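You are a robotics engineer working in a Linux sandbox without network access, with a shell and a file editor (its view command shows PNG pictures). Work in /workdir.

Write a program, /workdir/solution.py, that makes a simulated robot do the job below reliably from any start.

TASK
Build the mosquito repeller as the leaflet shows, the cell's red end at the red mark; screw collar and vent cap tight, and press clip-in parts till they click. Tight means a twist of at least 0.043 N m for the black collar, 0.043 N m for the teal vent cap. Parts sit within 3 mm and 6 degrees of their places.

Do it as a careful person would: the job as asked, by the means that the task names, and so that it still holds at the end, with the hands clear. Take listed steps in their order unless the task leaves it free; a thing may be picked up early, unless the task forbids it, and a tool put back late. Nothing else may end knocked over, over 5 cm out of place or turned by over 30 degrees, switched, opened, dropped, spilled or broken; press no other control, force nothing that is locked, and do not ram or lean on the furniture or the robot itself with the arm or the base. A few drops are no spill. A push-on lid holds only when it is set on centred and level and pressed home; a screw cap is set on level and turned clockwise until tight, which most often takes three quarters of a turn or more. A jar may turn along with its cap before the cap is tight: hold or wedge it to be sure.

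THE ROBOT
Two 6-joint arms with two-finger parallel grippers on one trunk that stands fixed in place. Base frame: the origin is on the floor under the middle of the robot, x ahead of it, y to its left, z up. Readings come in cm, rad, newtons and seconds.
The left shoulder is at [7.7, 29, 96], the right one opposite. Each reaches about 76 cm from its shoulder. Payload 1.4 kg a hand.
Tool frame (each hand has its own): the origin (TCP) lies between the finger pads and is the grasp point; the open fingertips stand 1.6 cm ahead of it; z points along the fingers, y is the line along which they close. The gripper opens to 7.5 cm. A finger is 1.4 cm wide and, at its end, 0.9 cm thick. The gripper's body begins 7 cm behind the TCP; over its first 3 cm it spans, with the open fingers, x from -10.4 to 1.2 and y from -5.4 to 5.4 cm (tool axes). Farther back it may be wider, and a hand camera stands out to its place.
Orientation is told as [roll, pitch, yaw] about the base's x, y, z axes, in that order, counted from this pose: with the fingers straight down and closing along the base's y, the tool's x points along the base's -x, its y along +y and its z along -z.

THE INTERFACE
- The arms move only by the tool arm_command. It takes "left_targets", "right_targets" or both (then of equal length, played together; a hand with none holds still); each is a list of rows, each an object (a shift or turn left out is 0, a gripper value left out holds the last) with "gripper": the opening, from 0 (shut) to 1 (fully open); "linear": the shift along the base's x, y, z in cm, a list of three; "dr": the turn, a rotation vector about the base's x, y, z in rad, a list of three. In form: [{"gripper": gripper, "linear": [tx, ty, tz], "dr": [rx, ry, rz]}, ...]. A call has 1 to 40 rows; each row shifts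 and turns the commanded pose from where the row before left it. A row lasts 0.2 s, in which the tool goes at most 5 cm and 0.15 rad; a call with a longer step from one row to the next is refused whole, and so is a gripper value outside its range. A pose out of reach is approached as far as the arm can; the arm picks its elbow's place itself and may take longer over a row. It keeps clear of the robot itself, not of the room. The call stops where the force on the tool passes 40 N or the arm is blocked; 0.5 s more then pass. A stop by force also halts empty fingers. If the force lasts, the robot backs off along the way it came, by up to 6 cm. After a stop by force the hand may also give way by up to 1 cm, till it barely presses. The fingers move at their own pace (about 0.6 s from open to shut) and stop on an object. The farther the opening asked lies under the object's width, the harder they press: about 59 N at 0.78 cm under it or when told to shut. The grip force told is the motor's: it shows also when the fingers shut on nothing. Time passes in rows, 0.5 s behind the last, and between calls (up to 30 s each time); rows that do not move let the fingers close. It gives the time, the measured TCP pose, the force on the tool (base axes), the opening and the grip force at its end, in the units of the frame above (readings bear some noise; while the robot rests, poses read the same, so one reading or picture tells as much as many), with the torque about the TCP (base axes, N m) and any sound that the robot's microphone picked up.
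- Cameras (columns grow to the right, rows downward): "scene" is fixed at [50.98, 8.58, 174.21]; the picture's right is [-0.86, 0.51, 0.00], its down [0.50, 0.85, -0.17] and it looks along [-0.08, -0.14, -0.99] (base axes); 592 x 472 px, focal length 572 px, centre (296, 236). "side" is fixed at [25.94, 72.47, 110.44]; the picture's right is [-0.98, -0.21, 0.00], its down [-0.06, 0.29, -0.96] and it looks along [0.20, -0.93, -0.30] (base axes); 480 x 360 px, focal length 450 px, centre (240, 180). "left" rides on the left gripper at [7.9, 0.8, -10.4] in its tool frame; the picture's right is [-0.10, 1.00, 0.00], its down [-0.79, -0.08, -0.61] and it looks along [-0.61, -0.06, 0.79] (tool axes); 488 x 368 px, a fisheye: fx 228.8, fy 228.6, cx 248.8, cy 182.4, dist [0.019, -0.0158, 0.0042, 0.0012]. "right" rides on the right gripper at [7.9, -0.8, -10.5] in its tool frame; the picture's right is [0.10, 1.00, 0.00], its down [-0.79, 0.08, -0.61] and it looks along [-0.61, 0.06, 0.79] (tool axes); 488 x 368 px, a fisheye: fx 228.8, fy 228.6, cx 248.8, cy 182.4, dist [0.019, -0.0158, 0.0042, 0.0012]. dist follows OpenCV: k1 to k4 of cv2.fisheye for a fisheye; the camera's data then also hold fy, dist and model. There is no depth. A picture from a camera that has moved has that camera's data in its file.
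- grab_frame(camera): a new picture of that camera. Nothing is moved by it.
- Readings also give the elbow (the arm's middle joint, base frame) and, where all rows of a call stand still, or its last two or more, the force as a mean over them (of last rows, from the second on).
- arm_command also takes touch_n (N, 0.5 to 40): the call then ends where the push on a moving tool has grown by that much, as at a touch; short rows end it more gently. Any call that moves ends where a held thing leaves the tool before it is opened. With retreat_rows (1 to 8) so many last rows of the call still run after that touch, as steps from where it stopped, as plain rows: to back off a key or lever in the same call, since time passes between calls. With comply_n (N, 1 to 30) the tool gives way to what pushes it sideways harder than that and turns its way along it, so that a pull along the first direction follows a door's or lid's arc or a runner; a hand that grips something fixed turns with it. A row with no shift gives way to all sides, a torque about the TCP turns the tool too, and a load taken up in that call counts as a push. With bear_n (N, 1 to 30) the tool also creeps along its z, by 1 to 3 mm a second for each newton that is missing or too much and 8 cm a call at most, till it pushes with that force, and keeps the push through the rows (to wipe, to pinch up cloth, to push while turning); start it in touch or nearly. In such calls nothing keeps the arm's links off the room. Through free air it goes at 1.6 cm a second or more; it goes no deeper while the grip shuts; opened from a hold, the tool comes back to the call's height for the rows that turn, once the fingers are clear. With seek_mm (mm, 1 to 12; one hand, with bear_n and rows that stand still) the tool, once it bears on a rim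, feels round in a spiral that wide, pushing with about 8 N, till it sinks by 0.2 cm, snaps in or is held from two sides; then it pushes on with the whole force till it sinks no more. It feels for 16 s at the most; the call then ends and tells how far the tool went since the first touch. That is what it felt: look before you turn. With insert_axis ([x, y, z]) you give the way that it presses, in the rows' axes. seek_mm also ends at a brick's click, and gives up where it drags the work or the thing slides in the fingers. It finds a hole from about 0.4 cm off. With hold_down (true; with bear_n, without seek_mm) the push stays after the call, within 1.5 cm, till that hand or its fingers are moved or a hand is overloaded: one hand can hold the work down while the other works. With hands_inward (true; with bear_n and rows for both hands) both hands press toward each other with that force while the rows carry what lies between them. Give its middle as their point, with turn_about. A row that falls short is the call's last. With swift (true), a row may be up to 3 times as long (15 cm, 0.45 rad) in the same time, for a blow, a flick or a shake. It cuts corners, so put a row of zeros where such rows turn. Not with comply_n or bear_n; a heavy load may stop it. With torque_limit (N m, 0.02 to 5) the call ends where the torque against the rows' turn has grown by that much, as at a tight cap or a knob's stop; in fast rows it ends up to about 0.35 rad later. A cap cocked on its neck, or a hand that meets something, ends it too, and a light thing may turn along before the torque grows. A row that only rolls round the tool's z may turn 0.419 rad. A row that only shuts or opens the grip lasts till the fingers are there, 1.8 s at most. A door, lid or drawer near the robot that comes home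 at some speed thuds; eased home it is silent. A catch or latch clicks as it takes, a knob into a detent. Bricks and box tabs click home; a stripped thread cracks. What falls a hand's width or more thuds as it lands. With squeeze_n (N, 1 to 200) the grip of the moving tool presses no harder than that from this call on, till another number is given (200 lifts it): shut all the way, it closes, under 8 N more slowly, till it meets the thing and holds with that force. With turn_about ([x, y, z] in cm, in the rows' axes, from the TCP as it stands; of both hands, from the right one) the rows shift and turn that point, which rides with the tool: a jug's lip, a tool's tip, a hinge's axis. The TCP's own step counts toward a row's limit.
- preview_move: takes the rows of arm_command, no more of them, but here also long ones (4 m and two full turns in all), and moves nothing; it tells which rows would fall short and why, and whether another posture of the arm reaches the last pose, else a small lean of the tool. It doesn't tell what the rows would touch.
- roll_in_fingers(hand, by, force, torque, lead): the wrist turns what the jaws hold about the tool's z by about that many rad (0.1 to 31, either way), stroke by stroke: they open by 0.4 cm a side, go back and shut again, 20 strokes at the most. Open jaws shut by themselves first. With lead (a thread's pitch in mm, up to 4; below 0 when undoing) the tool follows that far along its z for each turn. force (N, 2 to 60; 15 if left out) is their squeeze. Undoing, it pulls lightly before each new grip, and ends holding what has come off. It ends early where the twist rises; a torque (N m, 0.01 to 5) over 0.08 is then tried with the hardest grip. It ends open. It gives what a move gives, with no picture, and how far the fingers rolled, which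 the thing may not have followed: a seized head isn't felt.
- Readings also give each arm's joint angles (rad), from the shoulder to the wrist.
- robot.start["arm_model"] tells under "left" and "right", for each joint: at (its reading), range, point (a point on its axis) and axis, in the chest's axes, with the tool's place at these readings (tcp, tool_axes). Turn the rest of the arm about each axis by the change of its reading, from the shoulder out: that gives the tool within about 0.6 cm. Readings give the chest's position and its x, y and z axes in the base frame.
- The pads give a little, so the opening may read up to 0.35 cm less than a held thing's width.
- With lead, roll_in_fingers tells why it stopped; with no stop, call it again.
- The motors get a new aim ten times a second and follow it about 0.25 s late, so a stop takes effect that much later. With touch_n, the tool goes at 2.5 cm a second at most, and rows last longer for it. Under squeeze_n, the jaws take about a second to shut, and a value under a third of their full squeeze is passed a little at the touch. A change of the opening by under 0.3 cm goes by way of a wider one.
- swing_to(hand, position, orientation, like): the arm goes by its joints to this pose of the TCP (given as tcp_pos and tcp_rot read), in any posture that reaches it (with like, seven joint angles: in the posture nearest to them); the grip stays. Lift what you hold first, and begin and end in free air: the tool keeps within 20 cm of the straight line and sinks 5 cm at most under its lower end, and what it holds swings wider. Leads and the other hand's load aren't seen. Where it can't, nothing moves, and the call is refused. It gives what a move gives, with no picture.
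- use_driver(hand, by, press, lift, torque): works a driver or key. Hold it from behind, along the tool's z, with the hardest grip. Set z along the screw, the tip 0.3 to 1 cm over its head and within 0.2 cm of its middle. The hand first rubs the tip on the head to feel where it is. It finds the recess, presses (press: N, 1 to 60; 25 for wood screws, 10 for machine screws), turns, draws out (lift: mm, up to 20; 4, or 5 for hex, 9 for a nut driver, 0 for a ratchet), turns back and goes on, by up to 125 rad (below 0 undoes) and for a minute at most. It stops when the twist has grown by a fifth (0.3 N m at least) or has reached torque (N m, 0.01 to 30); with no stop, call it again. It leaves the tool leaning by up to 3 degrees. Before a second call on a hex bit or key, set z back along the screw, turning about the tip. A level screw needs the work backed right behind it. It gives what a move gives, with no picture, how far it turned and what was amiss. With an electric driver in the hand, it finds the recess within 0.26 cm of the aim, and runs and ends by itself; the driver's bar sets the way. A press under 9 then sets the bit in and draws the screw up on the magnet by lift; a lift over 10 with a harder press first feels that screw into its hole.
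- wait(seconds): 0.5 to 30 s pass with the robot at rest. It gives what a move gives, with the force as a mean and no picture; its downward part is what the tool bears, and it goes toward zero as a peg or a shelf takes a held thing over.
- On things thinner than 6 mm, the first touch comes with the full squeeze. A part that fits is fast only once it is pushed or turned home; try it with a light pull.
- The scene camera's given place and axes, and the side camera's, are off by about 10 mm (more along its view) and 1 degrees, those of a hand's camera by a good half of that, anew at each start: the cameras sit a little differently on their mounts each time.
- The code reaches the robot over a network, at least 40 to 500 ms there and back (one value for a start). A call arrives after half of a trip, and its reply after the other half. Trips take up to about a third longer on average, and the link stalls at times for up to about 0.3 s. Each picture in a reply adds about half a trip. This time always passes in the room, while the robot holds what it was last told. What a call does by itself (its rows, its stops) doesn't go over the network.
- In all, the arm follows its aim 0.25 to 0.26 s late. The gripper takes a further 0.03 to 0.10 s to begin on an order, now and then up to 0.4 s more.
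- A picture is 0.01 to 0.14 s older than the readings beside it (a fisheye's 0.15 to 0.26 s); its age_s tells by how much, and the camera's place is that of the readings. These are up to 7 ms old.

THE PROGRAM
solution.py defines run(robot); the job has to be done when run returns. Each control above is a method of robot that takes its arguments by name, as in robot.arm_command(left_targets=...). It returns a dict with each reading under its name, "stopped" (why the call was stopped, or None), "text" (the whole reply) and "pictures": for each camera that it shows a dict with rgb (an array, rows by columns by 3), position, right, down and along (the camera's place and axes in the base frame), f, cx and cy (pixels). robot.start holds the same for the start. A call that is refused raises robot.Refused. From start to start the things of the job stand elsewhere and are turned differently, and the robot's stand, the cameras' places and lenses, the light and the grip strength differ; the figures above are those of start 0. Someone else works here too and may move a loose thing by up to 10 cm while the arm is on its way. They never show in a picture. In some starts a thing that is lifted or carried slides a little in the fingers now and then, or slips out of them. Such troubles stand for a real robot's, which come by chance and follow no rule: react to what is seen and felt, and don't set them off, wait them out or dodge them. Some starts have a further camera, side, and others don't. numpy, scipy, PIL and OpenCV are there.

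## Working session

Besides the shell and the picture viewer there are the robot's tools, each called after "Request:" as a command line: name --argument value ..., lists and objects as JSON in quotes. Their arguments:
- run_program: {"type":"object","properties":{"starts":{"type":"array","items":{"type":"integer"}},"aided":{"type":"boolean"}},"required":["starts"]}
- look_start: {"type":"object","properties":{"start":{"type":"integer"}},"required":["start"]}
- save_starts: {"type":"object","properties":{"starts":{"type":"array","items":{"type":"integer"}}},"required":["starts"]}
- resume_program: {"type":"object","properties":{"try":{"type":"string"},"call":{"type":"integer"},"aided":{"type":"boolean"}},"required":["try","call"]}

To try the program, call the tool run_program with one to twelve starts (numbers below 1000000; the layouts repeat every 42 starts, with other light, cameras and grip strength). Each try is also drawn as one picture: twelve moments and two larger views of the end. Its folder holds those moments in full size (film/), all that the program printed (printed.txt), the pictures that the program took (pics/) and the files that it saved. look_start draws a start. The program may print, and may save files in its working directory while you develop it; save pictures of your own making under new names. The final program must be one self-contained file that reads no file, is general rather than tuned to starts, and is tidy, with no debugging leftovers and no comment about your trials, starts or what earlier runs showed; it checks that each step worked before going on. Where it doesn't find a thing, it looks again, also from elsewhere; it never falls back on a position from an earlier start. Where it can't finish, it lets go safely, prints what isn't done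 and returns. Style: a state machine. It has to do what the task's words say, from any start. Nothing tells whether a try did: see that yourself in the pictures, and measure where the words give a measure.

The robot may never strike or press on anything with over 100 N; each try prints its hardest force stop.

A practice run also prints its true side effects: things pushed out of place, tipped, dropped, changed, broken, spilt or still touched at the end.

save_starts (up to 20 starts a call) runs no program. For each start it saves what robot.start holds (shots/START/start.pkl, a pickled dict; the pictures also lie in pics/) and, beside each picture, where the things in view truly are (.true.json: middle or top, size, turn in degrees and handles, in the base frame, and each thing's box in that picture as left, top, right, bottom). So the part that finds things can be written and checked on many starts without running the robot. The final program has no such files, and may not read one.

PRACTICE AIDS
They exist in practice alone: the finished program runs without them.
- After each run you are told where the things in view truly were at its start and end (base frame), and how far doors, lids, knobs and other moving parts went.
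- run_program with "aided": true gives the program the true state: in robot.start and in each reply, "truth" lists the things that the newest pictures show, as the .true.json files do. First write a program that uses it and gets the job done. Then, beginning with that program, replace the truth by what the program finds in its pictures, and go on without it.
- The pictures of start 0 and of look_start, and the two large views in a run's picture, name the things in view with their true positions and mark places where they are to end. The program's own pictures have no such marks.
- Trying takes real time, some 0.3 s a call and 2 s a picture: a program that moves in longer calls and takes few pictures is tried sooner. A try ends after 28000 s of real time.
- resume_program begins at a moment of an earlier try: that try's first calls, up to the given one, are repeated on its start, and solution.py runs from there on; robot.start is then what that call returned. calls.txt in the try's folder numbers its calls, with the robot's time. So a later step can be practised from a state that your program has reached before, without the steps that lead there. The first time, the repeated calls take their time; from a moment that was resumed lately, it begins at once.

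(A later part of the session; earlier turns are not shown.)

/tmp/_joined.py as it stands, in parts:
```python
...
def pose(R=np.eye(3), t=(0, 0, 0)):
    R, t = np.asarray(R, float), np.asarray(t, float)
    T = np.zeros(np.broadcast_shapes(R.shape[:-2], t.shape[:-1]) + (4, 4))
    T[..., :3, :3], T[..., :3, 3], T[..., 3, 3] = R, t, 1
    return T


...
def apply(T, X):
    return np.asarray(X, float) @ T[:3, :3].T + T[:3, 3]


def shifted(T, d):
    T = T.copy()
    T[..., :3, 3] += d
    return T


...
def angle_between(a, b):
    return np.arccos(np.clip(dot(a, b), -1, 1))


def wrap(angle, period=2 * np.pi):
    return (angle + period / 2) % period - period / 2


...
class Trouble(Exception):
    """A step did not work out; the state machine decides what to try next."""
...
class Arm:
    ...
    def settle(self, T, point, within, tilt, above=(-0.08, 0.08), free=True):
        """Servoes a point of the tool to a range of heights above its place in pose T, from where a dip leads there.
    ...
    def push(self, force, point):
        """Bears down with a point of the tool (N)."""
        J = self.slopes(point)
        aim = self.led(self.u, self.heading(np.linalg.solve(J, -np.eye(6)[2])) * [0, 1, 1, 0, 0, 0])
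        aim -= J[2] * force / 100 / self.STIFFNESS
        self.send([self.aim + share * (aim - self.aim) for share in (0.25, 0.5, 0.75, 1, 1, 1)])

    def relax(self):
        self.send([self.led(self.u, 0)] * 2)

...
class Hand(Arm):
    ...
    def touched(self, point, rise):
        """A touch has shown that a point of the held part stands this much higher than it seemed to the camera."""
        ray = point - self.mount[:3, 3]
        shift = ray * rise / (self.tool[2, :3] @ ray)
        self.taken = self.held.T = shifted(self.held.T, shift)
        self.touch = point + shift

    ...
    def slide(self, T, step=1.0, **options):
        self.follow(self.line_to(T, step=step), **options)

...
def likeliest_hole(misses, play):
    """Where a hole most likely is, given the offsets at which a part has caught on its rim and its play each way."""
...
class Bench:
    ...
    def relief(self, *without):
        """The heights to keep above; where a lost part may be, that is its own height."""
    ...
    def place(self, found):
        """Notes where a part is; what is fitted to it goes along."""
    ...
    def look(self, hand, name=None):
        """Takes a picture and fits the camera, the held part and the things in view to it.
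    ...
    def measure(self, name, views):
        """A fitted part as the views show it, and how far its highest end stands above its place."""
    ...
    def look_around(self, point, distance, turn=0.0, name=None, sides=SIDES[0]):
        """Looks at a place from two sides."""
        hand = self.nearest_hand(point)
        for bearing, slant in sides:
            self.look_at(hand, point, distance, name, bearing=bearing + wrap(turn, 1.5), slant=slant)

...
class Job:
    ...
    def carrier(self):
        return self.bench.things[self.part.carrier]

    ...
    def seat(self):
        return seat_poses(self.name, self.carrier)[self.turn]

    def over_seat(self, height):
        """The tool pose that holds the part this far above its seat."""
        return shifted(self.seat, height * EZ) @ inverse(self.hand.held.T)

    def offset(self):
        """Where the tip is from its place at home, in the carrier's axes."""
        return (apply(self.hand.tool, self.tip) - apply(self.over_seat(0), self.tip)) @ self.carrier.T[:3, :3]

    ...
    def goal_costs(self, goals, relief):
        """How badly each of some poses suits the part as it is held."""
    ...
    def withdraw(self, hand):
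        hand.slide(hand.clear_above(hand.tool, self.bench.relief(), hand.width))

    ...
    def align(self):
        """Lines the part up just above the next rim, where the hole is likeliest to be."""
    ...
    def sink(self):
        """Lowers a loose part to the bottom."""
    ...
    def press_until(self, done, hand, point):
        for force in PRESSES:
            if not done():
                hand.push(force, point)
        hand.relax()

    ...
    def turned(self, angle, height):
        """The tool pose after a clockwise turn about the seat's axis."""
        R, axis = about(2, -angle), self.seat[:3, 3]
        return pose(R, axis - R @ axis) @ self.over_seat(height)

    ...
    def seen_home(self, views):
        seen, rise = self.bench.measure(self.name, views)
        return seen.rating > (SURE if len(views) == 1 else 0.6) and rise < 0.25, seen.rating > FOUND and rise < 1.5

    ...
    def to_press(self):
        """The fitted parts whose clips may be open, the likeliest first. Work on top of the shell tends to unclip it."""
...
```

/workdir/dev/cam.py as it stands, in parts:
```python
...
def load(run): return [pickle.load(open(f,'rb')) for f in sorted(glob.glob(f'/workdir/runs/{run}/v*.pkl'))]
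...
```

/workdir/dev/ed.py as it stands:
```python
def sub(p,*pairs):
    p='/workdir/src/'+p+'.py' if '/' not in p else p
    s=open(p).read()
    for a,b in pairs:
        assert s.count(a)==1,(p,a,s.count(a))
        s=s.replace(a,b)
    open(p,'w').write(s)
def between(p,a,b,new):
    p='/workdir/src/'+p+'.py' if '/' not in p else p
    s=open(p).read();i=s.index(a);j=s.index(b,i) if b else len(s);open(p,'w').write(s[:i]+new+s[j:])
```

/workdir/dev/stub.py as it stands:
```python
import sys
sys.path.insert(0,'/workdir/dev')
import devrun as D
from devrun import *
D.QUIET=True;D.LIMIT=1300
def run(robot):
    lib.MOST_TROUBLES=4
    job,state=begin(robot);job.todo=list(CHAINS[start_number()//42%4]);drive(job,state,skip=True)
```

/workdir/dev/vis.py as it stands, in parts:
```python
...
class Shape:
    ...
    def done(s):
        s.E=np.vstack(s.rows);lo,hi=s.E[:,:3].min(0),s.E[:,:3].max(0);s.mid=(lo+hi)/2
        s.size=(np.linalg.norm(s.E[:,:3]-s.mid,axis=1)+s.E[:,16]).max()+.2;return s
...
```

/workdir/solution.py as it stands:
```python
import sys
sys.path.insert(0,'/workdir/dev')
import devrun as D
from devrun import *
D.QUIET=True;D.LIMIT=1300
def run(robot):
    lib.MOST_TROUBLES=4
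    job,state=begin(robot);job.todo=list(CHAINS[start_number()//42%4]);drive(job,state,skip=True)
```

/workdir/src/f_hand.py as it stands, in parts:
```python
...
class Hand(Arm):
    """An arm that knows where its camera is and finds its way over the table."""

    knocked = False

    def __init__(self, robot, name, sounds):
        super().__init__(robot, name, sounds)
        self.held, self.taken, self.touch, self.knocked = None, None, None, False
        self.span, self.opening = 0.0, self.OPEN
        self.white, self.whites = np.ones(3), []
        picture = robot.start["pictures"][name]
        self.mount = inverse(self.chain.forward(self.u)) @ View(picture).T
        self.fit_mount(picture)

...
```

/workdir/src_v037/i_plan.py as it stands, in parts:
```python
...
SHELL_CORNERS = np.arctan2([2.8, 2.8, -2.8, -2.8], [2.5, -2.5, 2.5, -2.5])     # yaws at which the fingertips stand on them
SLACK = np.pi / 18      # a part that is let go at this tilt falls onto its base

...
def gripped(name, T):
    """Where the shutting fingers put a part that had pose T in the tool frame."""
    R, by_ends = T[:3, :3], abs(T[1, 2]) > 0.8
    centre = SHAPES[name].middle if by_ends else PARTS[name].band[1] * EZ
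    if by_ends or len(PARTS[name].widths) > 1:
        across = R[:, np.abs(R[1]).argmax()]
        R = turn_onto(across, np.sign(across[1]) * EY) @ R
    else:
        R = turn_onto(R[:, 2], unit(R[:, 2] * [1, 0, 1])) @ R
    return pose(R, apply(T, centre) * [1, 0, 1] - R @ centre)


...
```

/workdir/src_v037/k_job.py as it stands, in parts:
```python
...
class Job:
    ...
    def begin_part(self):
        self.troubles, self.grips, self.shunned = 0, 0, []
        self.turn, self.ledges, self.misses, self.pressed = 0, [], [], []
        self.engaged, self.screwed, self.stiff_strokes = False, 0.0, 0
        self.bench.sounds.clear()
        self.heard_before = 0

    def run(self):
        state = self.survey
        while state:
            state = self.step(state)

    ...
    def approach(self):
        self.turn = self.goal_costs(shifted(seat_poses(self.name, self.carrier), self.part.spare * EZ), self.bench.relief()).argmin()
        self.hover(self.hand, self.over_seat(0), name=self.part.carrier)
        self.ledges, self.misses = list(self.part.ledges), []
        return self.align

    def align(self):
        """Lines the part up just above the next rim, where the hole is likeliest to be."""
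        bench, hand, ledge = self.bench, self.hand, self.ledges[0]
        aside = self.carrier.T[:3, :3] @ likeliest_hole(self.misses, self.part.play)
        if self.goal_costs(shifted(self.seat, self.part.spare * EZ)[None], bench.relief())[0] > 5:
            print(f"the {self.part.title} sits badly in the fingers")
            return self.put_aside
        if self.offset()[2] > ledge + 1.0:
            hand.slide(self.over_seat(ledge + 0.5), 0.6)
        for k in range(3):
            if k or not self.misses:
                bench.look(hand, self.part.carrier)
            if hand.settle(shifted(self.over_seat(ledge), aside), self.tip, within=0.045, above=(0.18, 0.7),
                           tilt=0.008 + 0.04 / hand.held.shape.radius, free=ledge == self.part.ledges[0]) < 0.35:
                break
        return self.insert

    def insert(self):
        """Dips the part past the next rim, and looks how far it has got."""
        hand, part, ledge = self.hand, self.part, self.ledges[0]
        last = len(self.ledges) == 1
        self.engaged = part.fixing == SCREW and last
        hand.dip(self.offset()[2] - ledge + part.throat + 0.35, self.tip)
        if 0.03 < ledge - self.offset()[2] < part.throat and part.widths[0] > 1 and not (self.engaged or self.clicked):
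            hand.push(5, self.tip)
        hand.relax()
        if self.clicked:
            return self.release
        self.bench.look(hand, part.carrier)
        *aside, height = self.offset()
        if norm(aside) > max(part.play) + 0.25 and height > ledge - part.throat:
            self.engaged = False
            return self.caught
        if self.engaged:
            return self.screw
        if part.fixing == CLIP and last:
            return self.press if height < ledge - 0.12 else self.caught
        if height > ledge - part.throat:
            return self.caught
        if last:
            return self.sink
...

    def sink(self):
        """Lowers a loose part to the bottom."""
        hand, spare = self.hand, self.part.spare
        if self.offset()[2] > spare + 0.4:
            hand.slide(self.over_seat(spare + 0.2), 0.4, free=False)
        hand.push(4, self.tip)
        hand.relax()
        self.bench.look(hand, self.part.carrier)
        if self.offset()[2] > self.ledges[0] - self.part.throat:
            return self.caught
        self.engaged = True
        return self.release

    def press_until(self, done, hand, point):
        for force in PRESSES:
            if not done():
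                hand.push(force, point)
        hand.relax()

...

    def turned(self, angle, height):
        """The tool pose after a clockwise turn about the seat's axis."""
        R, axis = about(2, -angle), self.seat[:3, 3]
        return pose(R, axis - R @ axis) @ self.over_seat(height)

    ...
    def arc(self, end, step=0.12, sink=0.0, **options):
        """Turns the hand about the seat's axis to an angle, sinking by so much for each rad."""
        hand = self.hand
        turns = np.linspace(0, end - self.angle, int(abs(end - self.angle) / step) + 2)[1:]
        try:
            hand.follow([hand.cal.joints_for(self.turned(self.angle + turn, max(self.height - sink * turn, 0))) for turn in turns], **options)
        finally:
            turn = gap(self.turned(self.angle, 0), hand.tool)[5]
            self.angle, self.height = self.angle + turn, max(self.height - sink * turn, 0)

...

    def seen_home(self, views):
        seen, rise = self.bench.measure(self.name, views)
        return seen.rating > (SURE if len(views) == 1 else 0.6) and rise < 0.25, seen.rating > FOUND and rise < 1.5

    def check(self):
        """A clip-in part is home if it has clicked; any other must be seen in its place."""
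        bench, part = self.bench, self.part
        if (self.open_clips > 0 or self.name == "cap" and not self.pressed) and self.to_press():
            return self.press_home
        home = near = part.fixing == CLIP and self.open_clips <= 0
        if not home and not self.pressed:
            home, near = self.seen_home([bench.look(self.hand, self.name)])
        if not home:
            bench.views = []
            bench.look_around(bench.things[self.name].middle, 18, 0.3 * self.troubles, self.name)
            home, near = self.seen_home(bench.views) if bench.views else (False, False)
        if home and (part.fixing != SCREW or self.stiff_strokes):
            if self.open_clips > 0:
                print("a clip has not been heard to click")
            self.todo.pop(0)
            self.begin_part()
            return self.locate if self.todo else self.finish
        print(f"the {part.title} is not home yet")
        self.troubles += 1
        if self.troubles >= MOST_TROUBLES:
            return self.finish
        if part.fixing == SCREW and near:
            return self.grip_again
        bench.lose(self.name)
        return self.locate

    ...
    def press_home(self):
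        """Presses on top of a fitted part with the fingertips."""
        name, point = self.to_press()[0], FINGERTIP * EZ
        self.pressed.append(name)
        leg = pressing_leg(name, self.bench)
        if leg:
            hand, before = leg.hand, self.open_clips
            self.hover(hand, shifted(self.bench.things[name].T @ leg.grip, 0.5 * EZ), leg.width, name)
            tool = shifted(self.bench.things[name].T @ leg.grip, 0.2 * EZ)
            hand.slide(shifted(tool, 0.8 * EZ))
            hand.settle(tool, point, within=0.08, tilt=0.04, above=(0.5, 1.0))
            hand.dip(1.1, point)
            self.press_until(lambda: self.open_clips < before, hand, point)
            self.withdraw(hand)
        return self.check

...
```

```bash
cd /workdir/dev; export OMP_NUM_THREADS=1; cat t45.py; time python3 t45.py c3 lens,button 038 2>&1 | tail -12 | cut -c1-200
```

```text
"""pick benchmark: errors (mm; along hand x, y, z) of the last look before the grip, of 'taken', and of the first looks in hand"""
import sys;sys.path.insert(0,'/workdir/dev')
from devrun import *
import devrun as D
from multiprocessing import Pool
look_=D._look
def err(b,h,W,name,tr):
    ref=min((r for r in('foot','pad') if r in b.things and r in tr),key=lambda r:norm(b.things[r].middle-W[:3,3]))
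    if name not in tr: return np.full(3,np.nan)
    e=apply(W,SHAPES[name].middle)-b.things[ref].middle-tr[name]['centre']+tr[ref]['centre'];x=unit(h.tool[:3,0]*[1,1,0])
    return 10*np.array([e@x,e@np.cross(x,EZ),e[2]])
def picks(run):
    ks=sorted(glob.glob(f'/workdir/runs/{run}/K*.pkl'));num=lambda f:int(f[-8:-4]);out=[]
    lines=open(f'/workdir/runs/{run}/log.txt').read().splitlines()
    for i,l in enumerate(lines):
        if l.startswith('PICK'):
            w=l.split();n=int(w[1][1:]);end=next((int(m.split()[1][1:]) for m in lines[i+1:] if m.startswith(('PICK','CAUGHT','PRESS','RELEASE','SCREW','RECOVER'))),9999)
            out.append((run,n,w[2],w[4],[k for k in ks if n<num(k)<=end][:5]))
    return out
def one(p):
    run,n,name,kind,ks=p;o=dict(run=run,n=n,name=name,kind=kind,pre=[],held=[]);last=None
    for k in ks:
        b,h,nm,tr=replay(k)
        try:
            if h.held:
                if last is not None: h.taken,h.touch,h.held=last
                else: t0=h.taken
                look_(b,h,nm);last=h.taken,h.touch,h.held
                if not o['held']: o['taken']=err(b,h,h.tool@t0,name,tr)
                o['held'].append((int(k[-8:-4]),err(b,h,h.tool@h.held.T,name,tr),h.held.rating,np.degrees(angle_between(h.held.T[:3,2],t0[:3,2]))))
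            elif last is None and nm==name:
                look_(b,h,nm);o['pre'].append((int(k[-8:-4]),err(b,h,b.things[name].T,name,tr),b.things[name].rating))
            else: break
        except Trouble: break
    return o
if __name__=='__main__':
    tag=sys.argv[1];names=sys.argv[2].split(',') if sys.argv[2]!='all' else STEPS
    runs=[os.path.basename(d) for a in sys.argv[3:] for d in sorted(glob.glob(f'/workdir/runs/{a}*'))]
    ps=[p for r in runs for p in picks(r) if p[2] in names]
    with Pool(2) as pool: R=pool.map(one,ps,4)
    pickle.dump(R,open(f'/tmp/{tag}.pkl','wb'))
    for name in names:
        rs=[r for r in R if r['name']==name];fin=[r for r in rs if r['held'] and r['kind']=='final']
        if not fin: continue
        med=lambda v:f1(np.nanmedian(v,0))+'+-'+f1(np.nanpercentile(np.abs(v-np.nanmedian(v,0)),80,0))
        print(name,len(rs),'pre',med(np.array([r['pre'][-1][1] for r in rs if r['pre']])),'taken',med(np.array([r['taken'] for r in fin])),'held',med(np.array([r['held'][-1][1] for r in fin])))
        for r in rs:
            if r['pre'] and norm(r['pre'][-1][1][:2])>2.5 or r['held'] and r['kind']=='final' and (norm(r['held'][-1][1][:2])>2.2 or r['held'][-1][3]>12):
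                print('   ',r['run'][:3]+r['run'][9:],r['n'],r['kind'][0],*[f'#{n}{f1(e)}{q:.1f}' for n,e,q in r['pre'][-1:]],'|',f1(r['taken']) if r['held'] else '',*[f'#{n}{f1(e)}{q:.1f}/{t:.0f}' for n,e,q,t in r['held'][-1:]])
lens 24 pre [0.3 -0.5 0.0]+-[1.4 0.9 0.2] taken [-0.2 0.1 -0.9]+-[1.3 0.7 0.9] held [-0.5 0.0 -1.2]+-[0.9 0.6 1.0]
    038504 208 f #215[0.7 -0.8 0.0]0.4 | [-6.3 1.0 -1.0] #234[-2.4 0.3 -4.1]0.8/4
button 15 pre [-0.3 -0.0 0.1]+-[0.8 0.9 0.3] taken [-0.9 0.1 -1.8]+-[1.7 0.6 1.2] held [-0.6 0.1 -1.8]+-[0.9 0.8 1.1]
    038504 463 f #469[-1.3 0.1 -0.3]0.7 | [-2.0 0.7 -0.7] #492[-3.3 1.0 -2.1]0.9/5
real	1m10.908s
user	2m4.729s
sys	0m2.075s
```

```bash
cd /workdir/dev; export OMP_NUM_THREADS=1; ls /tmp/*.pkl | tr '\n' ' '; cat > t51.py <<'E'
import pickle,numpy as np,sys
R=pickle.load(open(f'/tmp/{sys.argv[1]}.pkl','rb'))
f1=lambda v:'['+' '.join('%.1f'%x for x in v)+']'
med=lambda v:f1(np.nanmedian(v,0))+'+-'+f1(np.nanpercentile(np.abs(v-np.nanmedian(v,0)),80,0))
for name in dict.fromkeys(r['name'] for r in R):
    rs=[r for r in R if r['name']==name];fin=[r for r in rs if r['held'] and r['kind']=='final'];st=[r for r in rs if r['held'] and r['kind']!='final']
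    if fin: print(name,len(rs),'pre',med(np.array([r['pre'][-1][1] for r in rs if r['pre']])),'taken',med(np.array([r['taken'] for r in fin])),'held',med(np.array([r['held'][-1][1] for r in fin])),'stop taken',med(np.array([r['taken'] for r in st])) if st else '')
E
python3 t51.py base
```

```text
/tmp/base.pkl /tmp/c1.pkl /tmp/c2.pkl /tmp/c3.pkl /tmp/land.pkl cell 25 pre [-0.2 -0.4 0.2]+-[1.1 0.6 0.2] taken [-0.5 -0.0 -0.1]+-[1.1 0.7 1.0] held [-0.1 -0.1 -0.4]+-[1.1 0.9 1.6] stop taken [0.9 0.3 1.6]+-[1.4 0.5 1.1]
cover 27 pre [-0.2 -0.2 0.7]+-[1.8 1.3 0.3] taken [-0.2 0.2 0.0]+-[2.8 0.7 1.6] held [-0.5 0.0 -0.6]+-[2.8 0.7 1.1] stop taken [0.3 -0.1 0.7]+-[3.0 1.0 0.9]
lens 24 pre [0.1 -0.5 0.0]+-[1.4 0.9 0.2] taken [-0.2 0.1 -0.9]+-[1.3 0.7 0.8] held [-0.5 -0.2 -1.0]+-[0.8 0.5 1.5] stop taken [-1.0 -0.1 -0.3]+-[1.1 0.8 1.5]
button 15 pre [-0.2 -0.0 0.1]+-[0.8 0.9 0.3] taken [-0.9 0.1 -1.8]+-[1.7 0.6 1.2] held [-0.5 0.0 -1.5]+-[0.9 0.7 1.0] stop taken [-0.5 0.6 0.9]+-[0.5 0.3 2.0]
refill 15 pre [-0.2 0.1 0.1]+-[0.9 0.6 0.4] taken [-0.3 0.1 -0.3]+-[0.9 0.7 0.9] held [-0.1 0.2 -0.3]+-[0.6 0.6 0.8] stop taken [-1.0 -0.2 0.5]+-[0.6 0.9 0.9]
holder 14 pre [-0.1 0.2 -0.3]+-[1.1 0.8 0.4] taken [0.0 0.4 -0.4]+-[1.2 0.5 1.0] held [-0.3 0.3 -0.6]+-[1.0 0.6 0.9] stop taken [-0.9 -1.4 0.0]+-[0.0 0.0 0.0]
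collar 18 pre [-0.0 -0.2 0.3]+-[0.7 0.8 0.3] taken [-0.3 0.3 -0.6]+-[1.4 0.4 1.1] held [-0.2 0.3 -0.5]+-[0.6 0.6 0.9] stop taken [0.0 0.5 0.6]+-[1.0 0.7 1.4]
wick 22 pre [0.3 0.1 0.5]+-[3.5 0.6 0.7] taken [-0.0 -0.1 -0.3]+-[3.9 1.0 0.8] held [-0.2 -0.3 -0.8]+-[3.1 0.9 1.7] stop taken [-0.7 0.3 0.7]+-[1.9 0.9 2.9]
shell 20 pre [-0.4 -0.0 0.1]+-[0.7 0.6 0.7] taken [0.3 0.3 0.5]+-[1.0 0.8 2.9] held [0.3 -0.1 0.0]+-[1.7 0.4 1.1] stop taken [-0.3 -0.3 0.7]+-[0.7 0.3 0.6]
ring 7 pre [-0.2 -0.0 0.2]+-[0.3 0.5 0.1] taken [0.3 -0.1 -1.3]+-[0.3 0.1 0.5] held [0.5 -0.2 -0.2]+-[0.3 0.5 0.7] stop taken [-0.6 -0.1 -0.3]+-[1.5 0.6 1.5]
cap 5 pre [-0.2 -0.4 0.1]+-[0.6 0.7 0.6] taken [0.2 0.2 -0.9]+-[0.6 0.6 0.5] held [-0.7 0.2 -1.3]+-[0.6 0.4 0.7] stop taken [-1.8 -0.8 -0.8]+-[0.0 0.0 0.0]
```

```bash
cd /workdir; grep -h '  seen' runs/03[3-8]_start*/log.txt | awk '{print $2,$3,$4,$6,$9,$10}' | sort | awk '{k=$1; if(k!=p){printf "\n%s: ",k;p=k}; printf "%s/%s/%s/%s%s  ",$2,$3,$4,$5,$6}' | cut -c1-1100
```

```text
cap: 1/1.04/0.03/z9.4-12.1t3  1/1.06/0.03/z9.7-12.1t0  2/0.78/-0.01/z9.7-12.1t0  2/0.86/-0.02/z9.7-12.1t0  2/0.92/0.09/z9.5-11.9t1  2/0.95/0.18/z9.5-12.1t1  2/0.95/0.23/z9.8-12.2t0  2/1.02/0.08/z9.5-11.9t0  
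cell: 1/0.59/0.31/z1.3-4.4t81  1/0.81/0.08/z1.3-3.5t90  1/0.86/0.18/z1.1-3.7t90  1/0.89/-0.08/z1.2-3.7t90  1/0.93/0.06/z1.3-3.5t90  1/0.94/0.30/z1.1-3.7t90  1/0.95/0.20/z1.1-3.7t90  1/0.96/-0.09/z1.4-3.5t90  1/0.96/0.28/z1.1-3.7t90  1/1.07/0.27/z1.2-3.6t90  1/1.19/-0.17/z1.1-3.7t90  1/1.22/-0.18/z1.1-3.7t90  2/0.62/0.19/z1.3-4.4t81  2/0.96/-0.10/z1.1-3.7t90  2/1.09/-0.02/z1.1-3.7t90  2/1.18/-0.08/z1.2-3.6t90  
collar: 1/0.00/-0.00/z6.7-9.5t10  1/0.05/-0.15/z6.7-9.8t14  1/0.10/-0.06/z6.7-9.7t13  1/0.11/-0.06/z6.7-9.7t15  1/0.14/0.04/z6.7-9.4t10  1/0.15/0.07/z6.6-9.4t9  1/0.21/-0.01/z6.8-9.6t14  1/0.22/0.01/z6.7-9.7t13  1/0.23/0.07/z6.8-9.8t15  1/0.23/0.08/z6.5-9.3t9  1/0.24/0.05/z6.7-9.5t9  1/0.25/0.01/z6.6-9.3t9  1/0.96/0.55/z6.8-9.1t0  2/0.02/0.04/z6.7-9.7t13  2/0.04/0.04/z6.7-9.7t13  2/0.05/-0.05/z6.5-9.3t9  2/0.06/-0.00/z6.6-9.4t9  2/0.07/-0.01/z6.8-9.6t14  2/0.17/0.03/z6.6-9.3t9  2/0.20/-0.01/z6.7-9.5t10  2/0.33/-0.07/z6.7-9.4t10  2/0.34/-0.88/z6.7-9.7t15  2/0.36/-0.98/z6.7-9.8t14  2/0.42/-0.08/z6.7-9.5t9  2/0.94/0.59/z6.8-9.1t0  2/1.01/0.52/z6.8-9.0t0  
lens: 2/-0.16/0.16/z2.4-4.0t0  
refill: 1/0.69/0.00/z2.0-7.4t0  1/0.72/-0.07/z2.0-7.4t0  1/0.73/-0.05/z2.0-7.4t0  1/0.75/-0.02/z2.0-7.4t0  1/0.85/0.00/z2.0-7.4t0  1/0.93/-0.05/z2.0-7.4t0  1/0.95/-0.04/z2.0-7.4t0  1/0.97/-0.01/z2.0-7.4t0  1/0.99/0.06/z2.0-7.4t0  1/1.04/-0.11/z2.0-7.4t0  1/1.07/0.01/z2.0-7.4t0  2/0.90/-0.04/z2.0-7.4t0  2/0.91/-0.04/z2.0-7.4t0  2/0.93/-0.08/z2.0-7.4t0  2/0.97/-0.03/z2.0-7.4t0  
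shell: 2/0.35/0.05/z2.4-10.9t9  2/0.88/-0.03/z2.5-9.9t0  2/0.89/0.04/z2.6-10.0t0  2/1.04/-0.03/z2.6-10.0t0  2/1.05/-0.06/z2.5-9.9t0  2/1.07/-0.05/z2.6-10.0t0  
wick: 1/-0.00/0.42/z-0.1-0.8t90  1/-0.26/-0.05/z-0.2-4.6t117  1/0.20/-0.77/z-0.1-0.8t90  1/0.36/-1.14/z1.3-4.4t106  1/0.70/-0.02/z2.4-10.9t0  1/0.80/0.03/z2.4-10.9t1  1/0.82/-0.00/z2.4-10.9t0  1/0.82/-0.28/z-0.2-5.1t121  1/0.94/-0.05/z2.4-10.9t0  1/1.02/-0.37/z2.4-10.9t0  1/1.07/-0.23/z2.4-10.9t178  2/-0.02/-0.71/z1.3-4.4t106  2/-0.13/-0.42/z0.0-0.7t90  2/-0.20/-0.01/z-0.1-0.8t90  2/0.23/-1.01/z-0.2-4.6t117  2/1.01/-0.13/z2.4-10.9t1  2/1.04/-0.09/z2.4-10.9t0  
```

```bash
cd /workdir/dev; cat > _e.py <<'E'
from ed import *
sub('k_job',
('''        self.turn, self.ledges, self.misses, self.pressed = 0, [], [], []
''','''        self.turn, self.ledges, self.pressed = 0, [], []
        self.next_rim()
'''),
('''    def run(self):
        state = self.survey''','''    def next_rim(self):
        self.misses, self.silent_presses = [], 0
        self.hole, self.drift = np.zeros((2, 3))

    def run(self):
        state = self.survey'''),
('''        self.ledges, self.misses = list(self.part.ledges), []
''','''        self.ledges = list(self.part.ledges)
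        self.next_rim()
'''),
('''            turn = gap(self.turned(self.angle, 0), hand.tool)[5]
''','''            rolled = roll - hand.u[5]
            turn = rolled + wrap(gap(self.turned(self.angle, 0), hand.tool)[5] - rolled)
'''),
('''        hand = self.hand
        turns = np.linspace(0, end''','''        hand, roll = self.hand, self.hand.u[5]
        turns = np.linspace(0, end'''),
)
between('k_job','    def align(self):','    def sink(self):','''    def align(self):
        """Lines the part up just above the next rim, so that it comes down where the hole is likeliest to be."""
        bench, hand, ledge = self.bench, self.hand, self.ledges[0]
        self.hole = likeliest_hole(self.misses, self.part.play)
        aside = self.carrier.T[:3, :3] @ (self.hole - self.drift)
        if self.offset()[2] < ledge - self.part.throat:
            hand.slide(shifted(hand.tool, (ledge + 0.4 - self.offset()[2]) * EZ), 0.6, free=False)
        for k in range(3):
            far = self.offset()[2] > ledge + 1.0 or norm(gap(self.over_seat(0), hand.tool)[3:]) > 0.3
            if not far and (k or not self.misses):
                bench.look(hand, self.part.carrier)
            if self.goal_costs(shifted(self.seat, self.part.spare * EZ)[None], bench.relief())[0] > 5:
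                print(f"the {self.part.title} sits badly in the fingers")
                self.withdraw(hand)
                return self.put_aside
            if norm(gap(self.over_seat(0), hand.tool)[3:]) > 0.3 and ledge == self.part.ledges[0]:
                raise Trouble(f"the {self.part.title} has swung in the fingers")
            if far:
                hand.slide(self.over_seat(ledge + 0.5), 0.6)
            elif hand.settle(shifted(self.over_seat(ledge), aside), self.tip, within=0.045, above=(0.18, 0.7),
                             tilt=0.008 + 0.04 / hand.held.shape.radius, free=ledge == self.part.ledges[0]) < 0.35:
                break
        return self.insert

    def insert(self):
        """Dips the part past the next rim, and looks how far it has got."""
        hand, part, ledge = self.hand, self.part, self.ledges[0]
        last = len(self.ledges) == 1
        self.engaged = part.fixing == SCREW and last
        hand.dip(self.offset()[2] - ledge + part.throat + 0.35, self.tip)
        if 0.03 < ledge - self.offset()[2] < part.throat and part.widths[0] > 1 and not (self.engaged or self.clicked):
            hand.push(5, self.tip)
        hand.relax()
        if self.clicked:
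            return self.release
        hand.knocked = True
        self.bench.look(hand, part.carrier)
        *aside, height = self.offset()
        if norm(aside) > max(part.play) + (0.25 if height > ledge - part.throat else 0.6):
            self.engaged = False
            return self.caught
        if self.engaged:
            return self.screw
        if part.fixing == CLIP and last:
            return self.press if -0.25 < height < ledge - 0.12 else self.caught
        if height > ledge - part.throat:
            return self.caught
        if last:
            return self.sink
        self.ledges.pop(0)
        self.next_rim()
        return self.align if height > self.ledges[0] else self.insert

    def caught(self):
        """The part has come down on the rim. The height of that touch tells how a slim part is really held."""
        before = self.offset()
        rise = self.ledges[0] - 0.03 - before[2]
        if norm(before[:2]) < 0.8 and (rise < 0 or self.part.widths[0] < 3 and len(self.misses) < 4 and not self.silent_presses):
            self.hand.touched(self.tip, np.clip(rise * (0.8 if rise < 0 else 0.3 if self.misses else 0.6), -0.5, 0.5))
        self.drift[:2] = np.clip(self.drift + 0.4 * np.clip(before - self.hole, -0.2, 0.2), -0.25, 0.25)[:2]
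        self.misses = [miss + self.offset() - before for miss in (*self.misses, before)]
        if len(self.misses) > MOST_MISSES:
            self.leg.final = self.name == "wick" and self.troubles % 3 < 2
            raise Trouble(f"the {self.part.title} does not find its way in")
        return self.align

''')
between('k_job','    def press_until(self','    def turned(self','''    def press_until(self, done, hand, point, forces=PRESSES):
        for force in forces:
            if not done():
                hand.push(force, point)
        hand.relax()

    def press(self):
        """Presses a clip-in part, hard only if it is surely past the rim. If it is in but won't click, it is let go."""
        ledge = self.ledges[0]
        self.press_until(lambda: self.clicked or self.offset()[2] < -0.35, self.hand, self.tip,
                         PRESSES if self.offset()[2] < ledge - 0.4 else PRESSES[:2])
        if self.clicked:
            return self.release
        self.bench.look(self.hand, self.part.carrier)
        *aside, height = self.offset()
        askew = angle_between((self.hand.tool @ self.hand.held.T)[:3, 2], self.seat[:3, 2]) > 0.15
        if norm(aside) < 0.25 and -0.25 < height < ledge - 0.12 and not askew:
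            self.silent_presses += 1
            if height < ledge - 0.45 or self.silent_presses > 2:
                return self.release
        return self.caught

''')
between('k_job','    def seen_home(self','        if home and (part.fixing != SCREW','''    def seen_home(self):
        """Whether the part is seen in its place from two sides, and whether it is at least near it."""
        bench = self.bench
        bench.views = []
        bench.look_around(bench.things[self.name].middle, 18, 0.3 * self.troubles, self.name)
        if not bench.views:
            return False, False
        seen, rise = bench.measure(self.name, bench.views)
        return seen.rating > SURE and rise < 0.25, seen.rating > FOUND and rise < 1.5

    def check(self):
        """A clip-in part is home if it has clicked; any other must be seen in its place."""
        bench, part = self.bench, self.part
        if (self.open_clips > 0 or self.name == "cap" and not self.pressed) and self.to_press():
            return self.press_home
        home, near = (True, True) if part.fixing == CLIP and self.open_clips <= 0 else self.seen_home()
''')
sub('k_job',('''            self.press_until(lambda: self.open_clips < before, hand, point)
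''','''            self.press_until(lambda: self.open_clips < before or (hand.tool - tool)[2, 3] < -0.7, hand, point)
'''))
sub('i_plan',('''    return pose(R, apply(T, centre) * [1, 0, 1] - R @ centre)''','''    return pose(R, apply(T, centre) * [1, 0, 1] - R @ centre - DRAWN_IN * EZ)'''),
('''SLACK = np''','''DRAWN_IN = 0.08         # how far the shutting fingers draw a part in
SLACK = np'''))
sub('f_hand',('''    knocked = False

''',''))
E
python3 _e.py; cd ..; grep -n "bulge" src/c_shapes.py; diff src_v037/c_shapes.py src/c_shapes.py
```

```text
26:    def edge(self, points, along, face_a, face_b, outward, kind, bulge=0.0):
28:        self.edges = np.vstack([self.edges, np.hstack(columns + [[[kind, bulge]] * len(points)])])
106:        kind, bulge = edges[:, 15].astype(int), edges[:, 16:]
112:        sine = np.minimum(bulge / distance, 0.9)
115:        shown = np.choose(kind, [np.maximum(a, b) > 0.04, rim | ridge & (bulge[:, 0] < 0.15), rim, a > 0.2, a > 0.2, ridge,
117:        points = points + bulge * np.where(rim[..., None], side * np.sqrt(1 - sine ** 2) + ray * sine, outward)
5c5
< CREASE, ROUNDED, SIDE, MARK, DARK, LIGHT, COLD = range(7)
---
> CREASE, ROUNDED, SIDE, MARK, DARK, LIGHT, COLD, OUTLINE = range(8)
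114c114,115
<         shown = np.choose(kind, [np.maximum(a, b) > 0.04, rim, rim, a > 0.2, a > 0.2, np.minimum(a, b) > 0.2,
---
>         ridge = np.minimum(a, b) > 0.2
>         shown = np.choose(kind, [np.maximum(a, b) > 0.04, rim | ridge & (bulge[:, 0] < 0.15), rim, a > 0.2, a > 0.2, ridge,
116c117
<         points = points + bulge * (side * np.sqrt(1 - sine ** 2) + ray * sine)
---
>         points = points + bulge * np.where(rim[..., None], side * np.sqrt(1 - sine ** 2) + ray * sine, outward)
```

```bash
cd /workdir/dev; cat > _e.py <<'E'
from ed import *
sub('k_job',
('''        for k in range(3):
            far = self.offset()[2] > ledge + 1.0 or norm(gap(self.over_seat(0), hand.tool)[3:]) > 0.3
''','''        for k in range(4):
            far = norm(self.offset() - ledge * EZ) > 1.0
'''),
(''' > 0.3 and ledge == self.part.ledges[0]:''',''' > 0.3:'''),
('''            if far:
                hand.slide''','''            if far or norm(self.offset()[:2]) > 1.5:
                hand.slide'''))
sub('c_shapes',('''        ridge = np.minimum(a, b) > 0.2
''',''),('rim | ridge & (bulge[:, 0] < 0.15), rim, a > 0.2, a > 0.2, ridge,','rim, rim, a > 0.2, a > 0.2, np.minimum(a, b) > 0.2,'),
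('bulge * np.where(rim[..., None], side * np.sqrt(1 - sine ** 2) + ray * sine, outward)','bulge * (side * np.sqrt(1 - sine ** 2) + ray * sine)'))
E
python3 _e.py; cd ..; diff src_v037/c_shapes.py src/c_shapes.py; cat dev/smoke.py; ls runs/038_start514/ck*.pkl | tr '\n' ' ' | sed 's/runs.038_start514.//g'; grep -n 'SCREW' runs/038_start5{14,24,34}/log.txt
```

```text
5c5
< CREASE, ROUNDED, SIDE, MARK, DARK, LIGHT, COLD = range(7)
---
> CREASE, ROUNDED, SIDE, MARK, DARK, LIGHT, COLD, OUTLINE = range(8)
"""runs states from a checkpoint on an ideal fake robot with a frozen picture: smoke.py RUN ckN state[,state..] [name]"""
import sys,os;sys.path.insert(0,'/workdir/dev')
from devrun import *
import devrun as D
class Ideal:
    Refused=KeyboardInterrupt
    def __init__(s,pic): s.pic=pic;s.start={};s.say=''
    def rep(s):
        r={'stopped':None,'text':s.say,'clock':0}
        for h in s.hands:
            T=s.T[h.name];u=h.chain.solve(T)[0];rd=np.zeros(7);rd[Chain.REAL]=u*h.chain.sign+Chain.ZERO
            r.update({h.name+'_joint angles':rd,h.name+'_tcp_pos':T[:3,3],h.name+'_tcp_rot':Rotation.from_matrix(T[:3,:3]@DOWN).as_euler('xyz'),h.name+'_gripper_width':s.w[h.name],h.name+'_ft_torque':[0,0,.2]})
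        return r
    def arm_command(s,**a):
        for h in s.hands:
            for row in a.get(h.name+'_targets',[]):
                s.T[h.name]=nudged(s.T[h.name],np.r_[row['linear'],row['dr']])
                if 'gripper' in row: s.w[h.name]=row['gripper']*7.5 or s.job.leg.width-.05
        return s.rep()
    def wait(s,**a): return s.rep()
    swing_to=wait
    def grab_frame(s,camera): return {**s.rep(),'pictures':{camera:s.pic}}
def load(run,n):
    os.makedirs('/tmp/smoke',exist_ok=True);os.chdir('/tmp/smoke');d=f'/workdir/runs/{run}/'
    k=max(f for f in glob.glob(d+'K*.pkl') if int(f[-8:-4])<=n);D.ROB=None;pic=unpack(Up(open(k,'rb')).load()[3])
    r=Ideal(pic);job,state=begin(r,d+f'ck{n:04d}.pkl');D.LOG=sys.stdout;r.job=job;r.hands=job.bench.hands
    r.T={h.name:h.commanded for h in r.hands};r.w={h.name:h.width for h in r.hands};return job,state,r
if __name__=='__main__':
    for st in sys.argv[3].split(','):
        job,state,r=load(sys.argv[1],int(sys.argv[2]))
        if len(sys.argv)>4: exec(sys.argv[4])
        n=[0]
        def until(j,s): n[0]+=1;return n[0]>int(os.environ.get('N',4))
        drive(job,getattr(job,st),until)
ck0000.pkl ck0026.pkl ck0044.pkl ck0051.pkl ck0061.pkl ck0071.pkl ck0077.pkl ck0081.pkl ck0083.pkl ck0096.pkl ck0110.pkl ck0114.pkl ck0120.pkl ck0124.pkl ck0128.pkl ck0131.pkl ck0139.pkl ck0146.pkl ck0158.pkl ck0167.pkl ck0174.pkl ck0187.pkl ck0190.pkl ck0196.pkl ck0198.pkl ck0201.pkl ck0208.pkl ck0220.pkl ck0228.pkl ck0235.pkl ck0246.pkl ck0249.pkl ck0254.pkl ck0258.pkl ck0260.pkl ck0263.pkl ck0270.pkl ck0283.pkl ck0291.pkl ck0297.pkl ck0311.pkl ck0314.pkl ck0319.pkl ck0323.pkl ck0330.pkl ck0334.pkl ck0336.pkl ck0339.pkl ck0346.pkl ck0359.pkl ck0368.pkl ck0375.pkl ck0388.pkl ck0391.pkl ck0404.pkl ck0409.pkl ck0413.pkl ck0416.pkl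 ck0418.pkl ck0425.pkl ck0435.pkl ck0438.pkl ck0442.pkl ck0446.pkl ck0448.pkl ck0451.pkl ck0458.pkl ck0468.pkl ck0477.pkl ck0484.pkl ck0498.pkl ck0501.pkl ck0505.pkl ck0509.pkl ck0512.pkl ck0516.pkl ck0528.pkl ck0531.pkl ck0540.pkl ck0584.pkl ck0586.pkl ck0633.pkl ck0635.pkl ck0642.pkl ck0654.pkl ck0658.pkl ck0665.pkl ck0669.pkl ck0674.pkl ck0677.pkl ck0679.pkl ck0698.pkl ck0710.pkl ck0713.pkl ck0719.pkl ck0732.pkl ck0741.pkl ck0747.pkl ck0760.pkl ck0763.pkl ck0771.pkl ck0775.pkl ck0784.pkl ck0788.pkl ck0795.pkl ck0796.pkl ck0800.pkl ck0807.pkl ck0808.pkl ck0812.pkl ck0819.pkl ck0820.pkl ck0824.pkl ck0831.pkl ck0843.pkl ck0847.pkl ck0851.pkl ck0855.pkl ck0862.pkl ck0865.pkl ck0869.pkl ck0876.pkl ck0881.pkl ck0886.pkl ck0893.pkl ck0898.pkl ck0902.pkl ck0909.pkl ck0914.pkl ck0918.pkl ck0925.pkl ck0930.pkl ck0934.pkl ck0941.pkl ck0946.pkl ck0950.pkl ck0957.pkl ck0958.pkl ck0962.pkl ck0969.pkl ck0974.pkl ck0978.pkl ck0985.pkl ck0990.pkl ck0994.pkl ck1001.pkl ck1003.pkl ck1016.pkl ck1022.pkl ck1031.pkl ck1035.pkl ck1043.pkl ck1047.pkl ck1053.pkl ck1057.pkl ck1064.pkl ck1069.pkl ck1073.pkl ck1080.pkl ck1085.pkl ck1090.pkl ck1097.pkl ck1102.pkl ck1106.pkl ck1113.pkl ck1118.pkl ck1122.pkl ck1127.pkl ck1131.pkl ck1136.pkl ck1141.pkl ck1146.pkl ck1150.pkl ck1157.pkl ck1162.pkl ck1166.pkl ck1171.pkl ck1175.pkl ck1182.pkl ck1187.pkl ck1191.pkl ck1198.pkl ck1203.pkl ck1207.pkl ck1212.pkl ck1216.pkl ck1223.pkl ck1228.pkl ck1232.pkl ck1239.pkl ck1244.pkl ck1248.pkl ck1255.pkl ck1257.pkl ck1267.pkl ck1274.pkl ck1284.pkl ck1287.pkl ck1295.pkl ck1299.pkl ck1313.pkl runs/038_start514/log.txt:37:SCREW #516 [-0.5 0.3 7.3] r0.5/0.9 err [-1.0 0.2 -1.2] t1 -3.73 0.02 z7.0-9.3 t1 y-168
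runs/038_start524/log.txt:32:SCREW #456 [-0.6 0.1 11.0] r0.8/0.9 err [-1.1 1.0 -0.5] t2 -3.53 -0.13 z7.4-9.7 t0 y-54
runs/038_start534/log.txt:56:SCREW #684 [-0.2 -0.2 6.1] r0.9/0.7 err [0.6 -0.6 -0.5] t0 -3.70 0.00 z6.9-9.2 t1 y-119
runs/038_start534/log.txt:93:SCREW #1019 [-0.3 0.5 5.6] r1.1/1.0 err [0.2 0.2 0.0] t1 -3.60 0.00 z9.8-12.2 t0 y-138
runs/038_start534/log.txt:103:SCREW #1064 [0.0 0.0 -0.0] r0.8/0.0 err [0.5 -0.1 -4.5] t0 -3.60 0.00 z9.7-12.1 t0 y72
```

```bash
cd /workdir; export OMP_NUM_THREADS=1; S='job.next_rim();[setattr(h,"knocked",False) for h in job.bench.hands]'; N=6 python3 dev/smoke.py 038_start514 516 screw "$S" 2>&1 | cut -c1-200 | tail -12; N=4 python3 dev/smoke.py 038_start514 246 align "$S" 2>&1 | cut -c1-200 | tail -12;  N=2 python3 dev/smoke.py 038_start514 258 press,caught,check "$S" 2>&1 | cut -c1-200 | tail -22
```

```text
SCREW #516 [-0.5 0.3 7.3] r0.5/0.9 err [-1.0 0.2 -1.2] t1 -3.73 0.02 z7.0-9.3 t1 y-168
STROKE #516
  twists 1.4:0.20
WIND_BACK #518
STROKE #526
  twists 0.4:0.20
WIND_BACK #528
STROKE #531
  twists 0.4:0.20
WIND_BACK #533
ALIGN #246 [-159.1 -276.0 16.5] r1.2/0.0 err [-1.6 2.2 0.3] t0 -10.03 -25.35 z3.3-4.9 t0 y-10
Traceback (most recent call last):
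  File "/workdir/dev/devrun.py", line 144, in drive
    try: state=job.step(state)
               ~~~~~~~~^^^^^^^
  File "/tmp/_joined.py", line 1907, in step
    return state()
  File "/tmp/_joined.py", line 2111, in align
    bench, hand, ledge = self.bench, self.hand, self.ledges[0]
                                                ~~~~~~~~~~~^^^
IndexError: list index out of range

CAUGHT #262 [-17.5 -3.6 -33.5] r-0.3/0.0 err [14.8 -7.8 -38.1] t2 5.75 2.12 z2.3-4.0 t3 y117
ALIGN #262 [-17.5 -3.6 -33.5] r-0.3/0.0 err [14.8 -7.8 -38.1] t2 5.75 2.12 z2.3-4.0 t3 y117
CAUGHT #258 [-0.9 0.4 4.4] r1.2/0.7 err [0.3 -0.4 -0.1] t2 5.75 2.12 z2.3-4.0 t3 y117
ALIGN #258 [-1.4 0.6 5.3] r1.2/0.7 err [0.8 -0.3 0.8] t2 5.75 2.12 z2.3-4.0 t3 y117
  #265 look l NOLOC [0.0 0.0 0.0 0.0 0.0 0.0] foot 0.58 [7.3 -3.4 0.0 -0.0 -0.0 -0.7] held 0.77 [-0.5 -0.0 -0.3 0.0 -3.4 0.0]
the lamp lens sits badly in the fingers
PUT_ASIDE #266
CHECK #258
Traceback (most recent call last):
  File "/workdir/dev/devrun.py", line 144, in drive
    try: state=job.step(state)
               ~~~~~~~~^^^^^^^
  File "/tmp/_joined.py", line 1907, in step
    return state()
  File "/tmp/_joined.py", line 2299, in check
    home, near = (True, True) if part.fixing == CLIP and self.open_clips <= 0 else self.seen_home()
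                                                                                   ~~~~~~~~~~~~~~^^
  File "/tmp/_joined.py", line 2288, in seen_home
    bench.look_around(bench.things[self.name].middle, 18, 0.3 * self.troubles, self.name)
                      ~~~~~~~~~~~~^^^^^^^^^^^
KeyError: 'lens'
```

```bash
cd /workdir; sed -i 's/D.LIMIT=1300/D.LIMIT=750/' dev/stub.py; cp dev/stub.py solution.py; rm -rf src_v039; cp -r src src_v039; cat > dev/mon.sh <<'E'
#!/bin/bash
while true; do echo "$(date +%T) $(top -bn2 -d5 | awk '/^%Cpu/{c=$2+$4} /^MiB Mem/{m=$8} /^top -/{n=0;p=""} /python/{n++; p=p" "$9} END{print "cpu",c,"mem",m,"n",n,p}')"; sleep 55; done
E
chmod +x dev/mon.sh; nohup setsid dev/mon.sh > /tmp/mon.txt 2>&1 &
```

```text
(no output)
```

Request:
run_program --starts '[598,608,618]' --aided true

```text
start 598: the program ran to its end; ended at 1484 s after 753 calls; force stops 0; side effects: mh wick is still touched; picture: runs/039_start598/film.png
truly, at the start (base frame, cm): weighted heater foot middle [46.9, 10.2, 76.6], turned 7.0 degrees; green heater cell middle [54.8, -23.5, 77.1], turned -90.0 degrees; amber refill middle [54.5, -9.4, 79.1], turned 65.0 degrees; beige wick middle [56.0, -17.0, 79.4], turned -90.0 degrees; teal cell cover middle [47.9, -32.6, 75.9], turned -16.0 degrees; white wick holder middle [41.3, -2.7, 76.5], turned -90.0 degrees; black collar middle [40.9, -15.1, 77.5], turned 47.0 degrees; white heater shell middle [56.0, -2.7, 80.1], turned -90.0 degrees; brown heating ring middle [58.7, 12.6, 76.1], turned 103.0 degrees; teal vent cap middle [48.3, -2.7, 77.6], turned -90.0 degrees; orange button cap middle [41.3, -10.7, 76.6], turned -90.0 degrees; green lamp lens middle [40.2, -35.1, 75.8], turned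 32.0 degrees; grey parts pad middle [48.8, -12.5, 75.7], turned -90.0 degrees
truly, at the end (base frame, cm): weighted heater foot middle [42.8, 17.1, 76.6], turned 6.0 degrees; green heater cell middle [54.8, -23.5, 77.1], turned -90.0 degrees; amber refill middle [39.3, 16.8, 79.7], turned 6.0 degrees; beige wick middle [39.0, 16.4, 87.8], turned -8.0 degrees; teal cell cover middle [47.9, -32.6, 75.9], turned -16.0 degrees; white wick holder middle [39.3, 16.8, 82.5], turned -139.0 degrees; black collar middle [39.3, 16.8, 82.4], turned -131.0 degrees; white heater shell middle [56.7, -2.7, 80.1], turned -83.0 degrees; brown heating ring middle [58.7, 12.6, 76.1], turned 103.0 degrees; teal vent cap middle [48.3, -2.7, 77.6], turned -90.0 degrees; orange button cap middle [41.3, -10.7, 76.6], turned -90.0 degrees; green lamp lens middle [40.2, -35.1, 75.8], turned 32.0 degrees; grey parts pad middle [48.8, -12.5, 75.7], turned -90.0 degrees; mosquito repeller leaflet middle [71.5, -3.0, 88.3], turned -90.0 degrees

start 608: the program ran to its end; ended at 786 s after 347 calls; force stops 0; side effects: none; picture: runs/039_start608/film.png
truly, at the start (base frame, cm): weighted heater foot middle [34.3, 14.5, 76.6], turned 23.0 degrees; green heater cell middle [44.8, -23.5, 77.1], turned -90.0 degrees; amber refill middle [46.0, -10.7, 79.1], turned -90.0 degrees; beige wick middle [46.0, -17.0, 79.4], turned -90.0 degrees; teal cell cover middle [38.5, -32.7, 75.9], turned 165.0 degrees; white wick holder middle [47.8, 5.1, 75.7], turned 43.0 degrees; black collar middle [28.3, -21.4, 77.5], turned -146.0 degrees; white heater shell middle [46.0, -2.7, 80.1], turned -90.0 degrees; brown heating ring middle [38.8, -10.7, 77.1], turned -90.0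 degrees; teal vent cap middle [38.3, -2.7, 77.6], turned -90.0 degrees; orange button cap middle [31.3, -10.7, 76.6], turned -90.0 degrees; green lamp lens middle [47.2, -33.2, 75.8], turned -80.0 degrees; grey parts pad middle [38.8, -12.5, 75.7], turned -90.0 degrees; mosquito repeller leaflet middle [61.5, -3.0, 88.3], turned -90.0 degrees
truly, at the end (base frame, cm): weighted heater foot middle [34.3, 14.5, 76.6], turned 23.0 degrees; green heater cell middle [44.8, -23.5, 77.1], turned -90.0 degrees; amber refill middle [31.0, 13.0, 79.7], turned 23.0 degrees; beige wick middle [31.0, 13.0, 81.7], turned -70.0 degrees; teal cell cover middle [38.5, -32.7, 75.9], turned 165.0 degrees; white wick holder middle [31.0, 13.0, 82.5], turned -64.0 degrees; black collar middle [31.0, 13.0, 82.4], turned -18.0 degrees; white heater shell middle [46.0, -2.7, 80.1], turned -90.0 degrees; brown heating ring middle [38.8, -10.7, 77.1], turned -90.0 degrees; teal vent cap middle [38.3, -2.7, 77.6], turned -90.0 degrees; orange button cap middle [31.3, -10.7, 76.6], turned -90.0 degrees; green lamp lens middle [47.2, -33.2, 75.8], turned -80.0 degrees; grey parts pad middle [38.8, -12.5, 75.7], turned -90.0 degrees

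start 618: the program ran to its end; ended at 633 s after 267 calls; force stops 0; side effects: none; picture: runs/039_start618/film.png
truly, at the start (base frame, cm): weighted heater foot middle [39.0, 20.0, 76.6], turned -90.0 degrees; green heater cell middle [44.8, -18.5, 77.1], turned -90.0 degrees; amber refill middle [46.1, 6.1, 79.1], turned 89.0 degrees; beige wick middle [46.0, -12.0, 79.4], turned -90.0 degrees; teal cell cover middle [39.2, -30.5, 75.9], turned -36.0 degrees; white wick holder middle [46.9, 12.9, 75.7], turned -97.0 degrees; black collar middle [30.0, -11.0, 77.5], turned 157.0 degrees; white heater shell middle [28.4, 17.4, 78.7], turned -141.0 degrees; brown heating ring middle [38.8, -5.7, 77.1], turned -90.0 degrees; teal vent cap middle [32.0, 2.4, 77.6], turned 94.0 degrees; orange button cap middle [39.8, 9.5, 75.8], turned -171.0 degrees; green lamp lens middle [28.7, -22.8, 75.8], turned 150.0 degrees; grey parts pad middle [38.8, -7.5, 75.7], turned -90.0 degrees; mosquito repeller leaflet middle [61.5, 2.0, 88.3], turned -90.0 degrees
truly, at the end (base frame, cm): weighted heater foot middle [39.0, 20.0, 76.6], turned -90.0 degrees; green heater cell middle [44.8, -18.5, 77.1], turned -90.0 degrees; amber refill middle [39.0, 23.6, 79.7], turned 90.0 degrees; beige wick middle [39.1, 23.6, 81.7], turned -32.0 degrees; teal cell cover middle [39.2, -30.5, 75.9], turned -36.0 degrees; white wick holder middle [39.0, 23.6, 82.5], turned 29.0 degrees; black collar middle [39.0, 23.6, 82.4], turned -90.0 degrees; white heater shell middle [28.4, 17.4, 78.7], turned -141.0 degrees; brown heating ring middle [38.8, -5.7, 77.1], turned -90.0 degrees; teal vent cap middle [32.0, 2.4, 77.6], turned 94.0 degrees; orange button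 cap middle [39.8, 9.5, 75.8], turned -171.0 degrees; green lamp lens middle [28.7, -22.8, 75.8], turned 150.0 degrees; grey parts pad middle [38.8, -7.5, 75.7], turned -90.0 degrees
```

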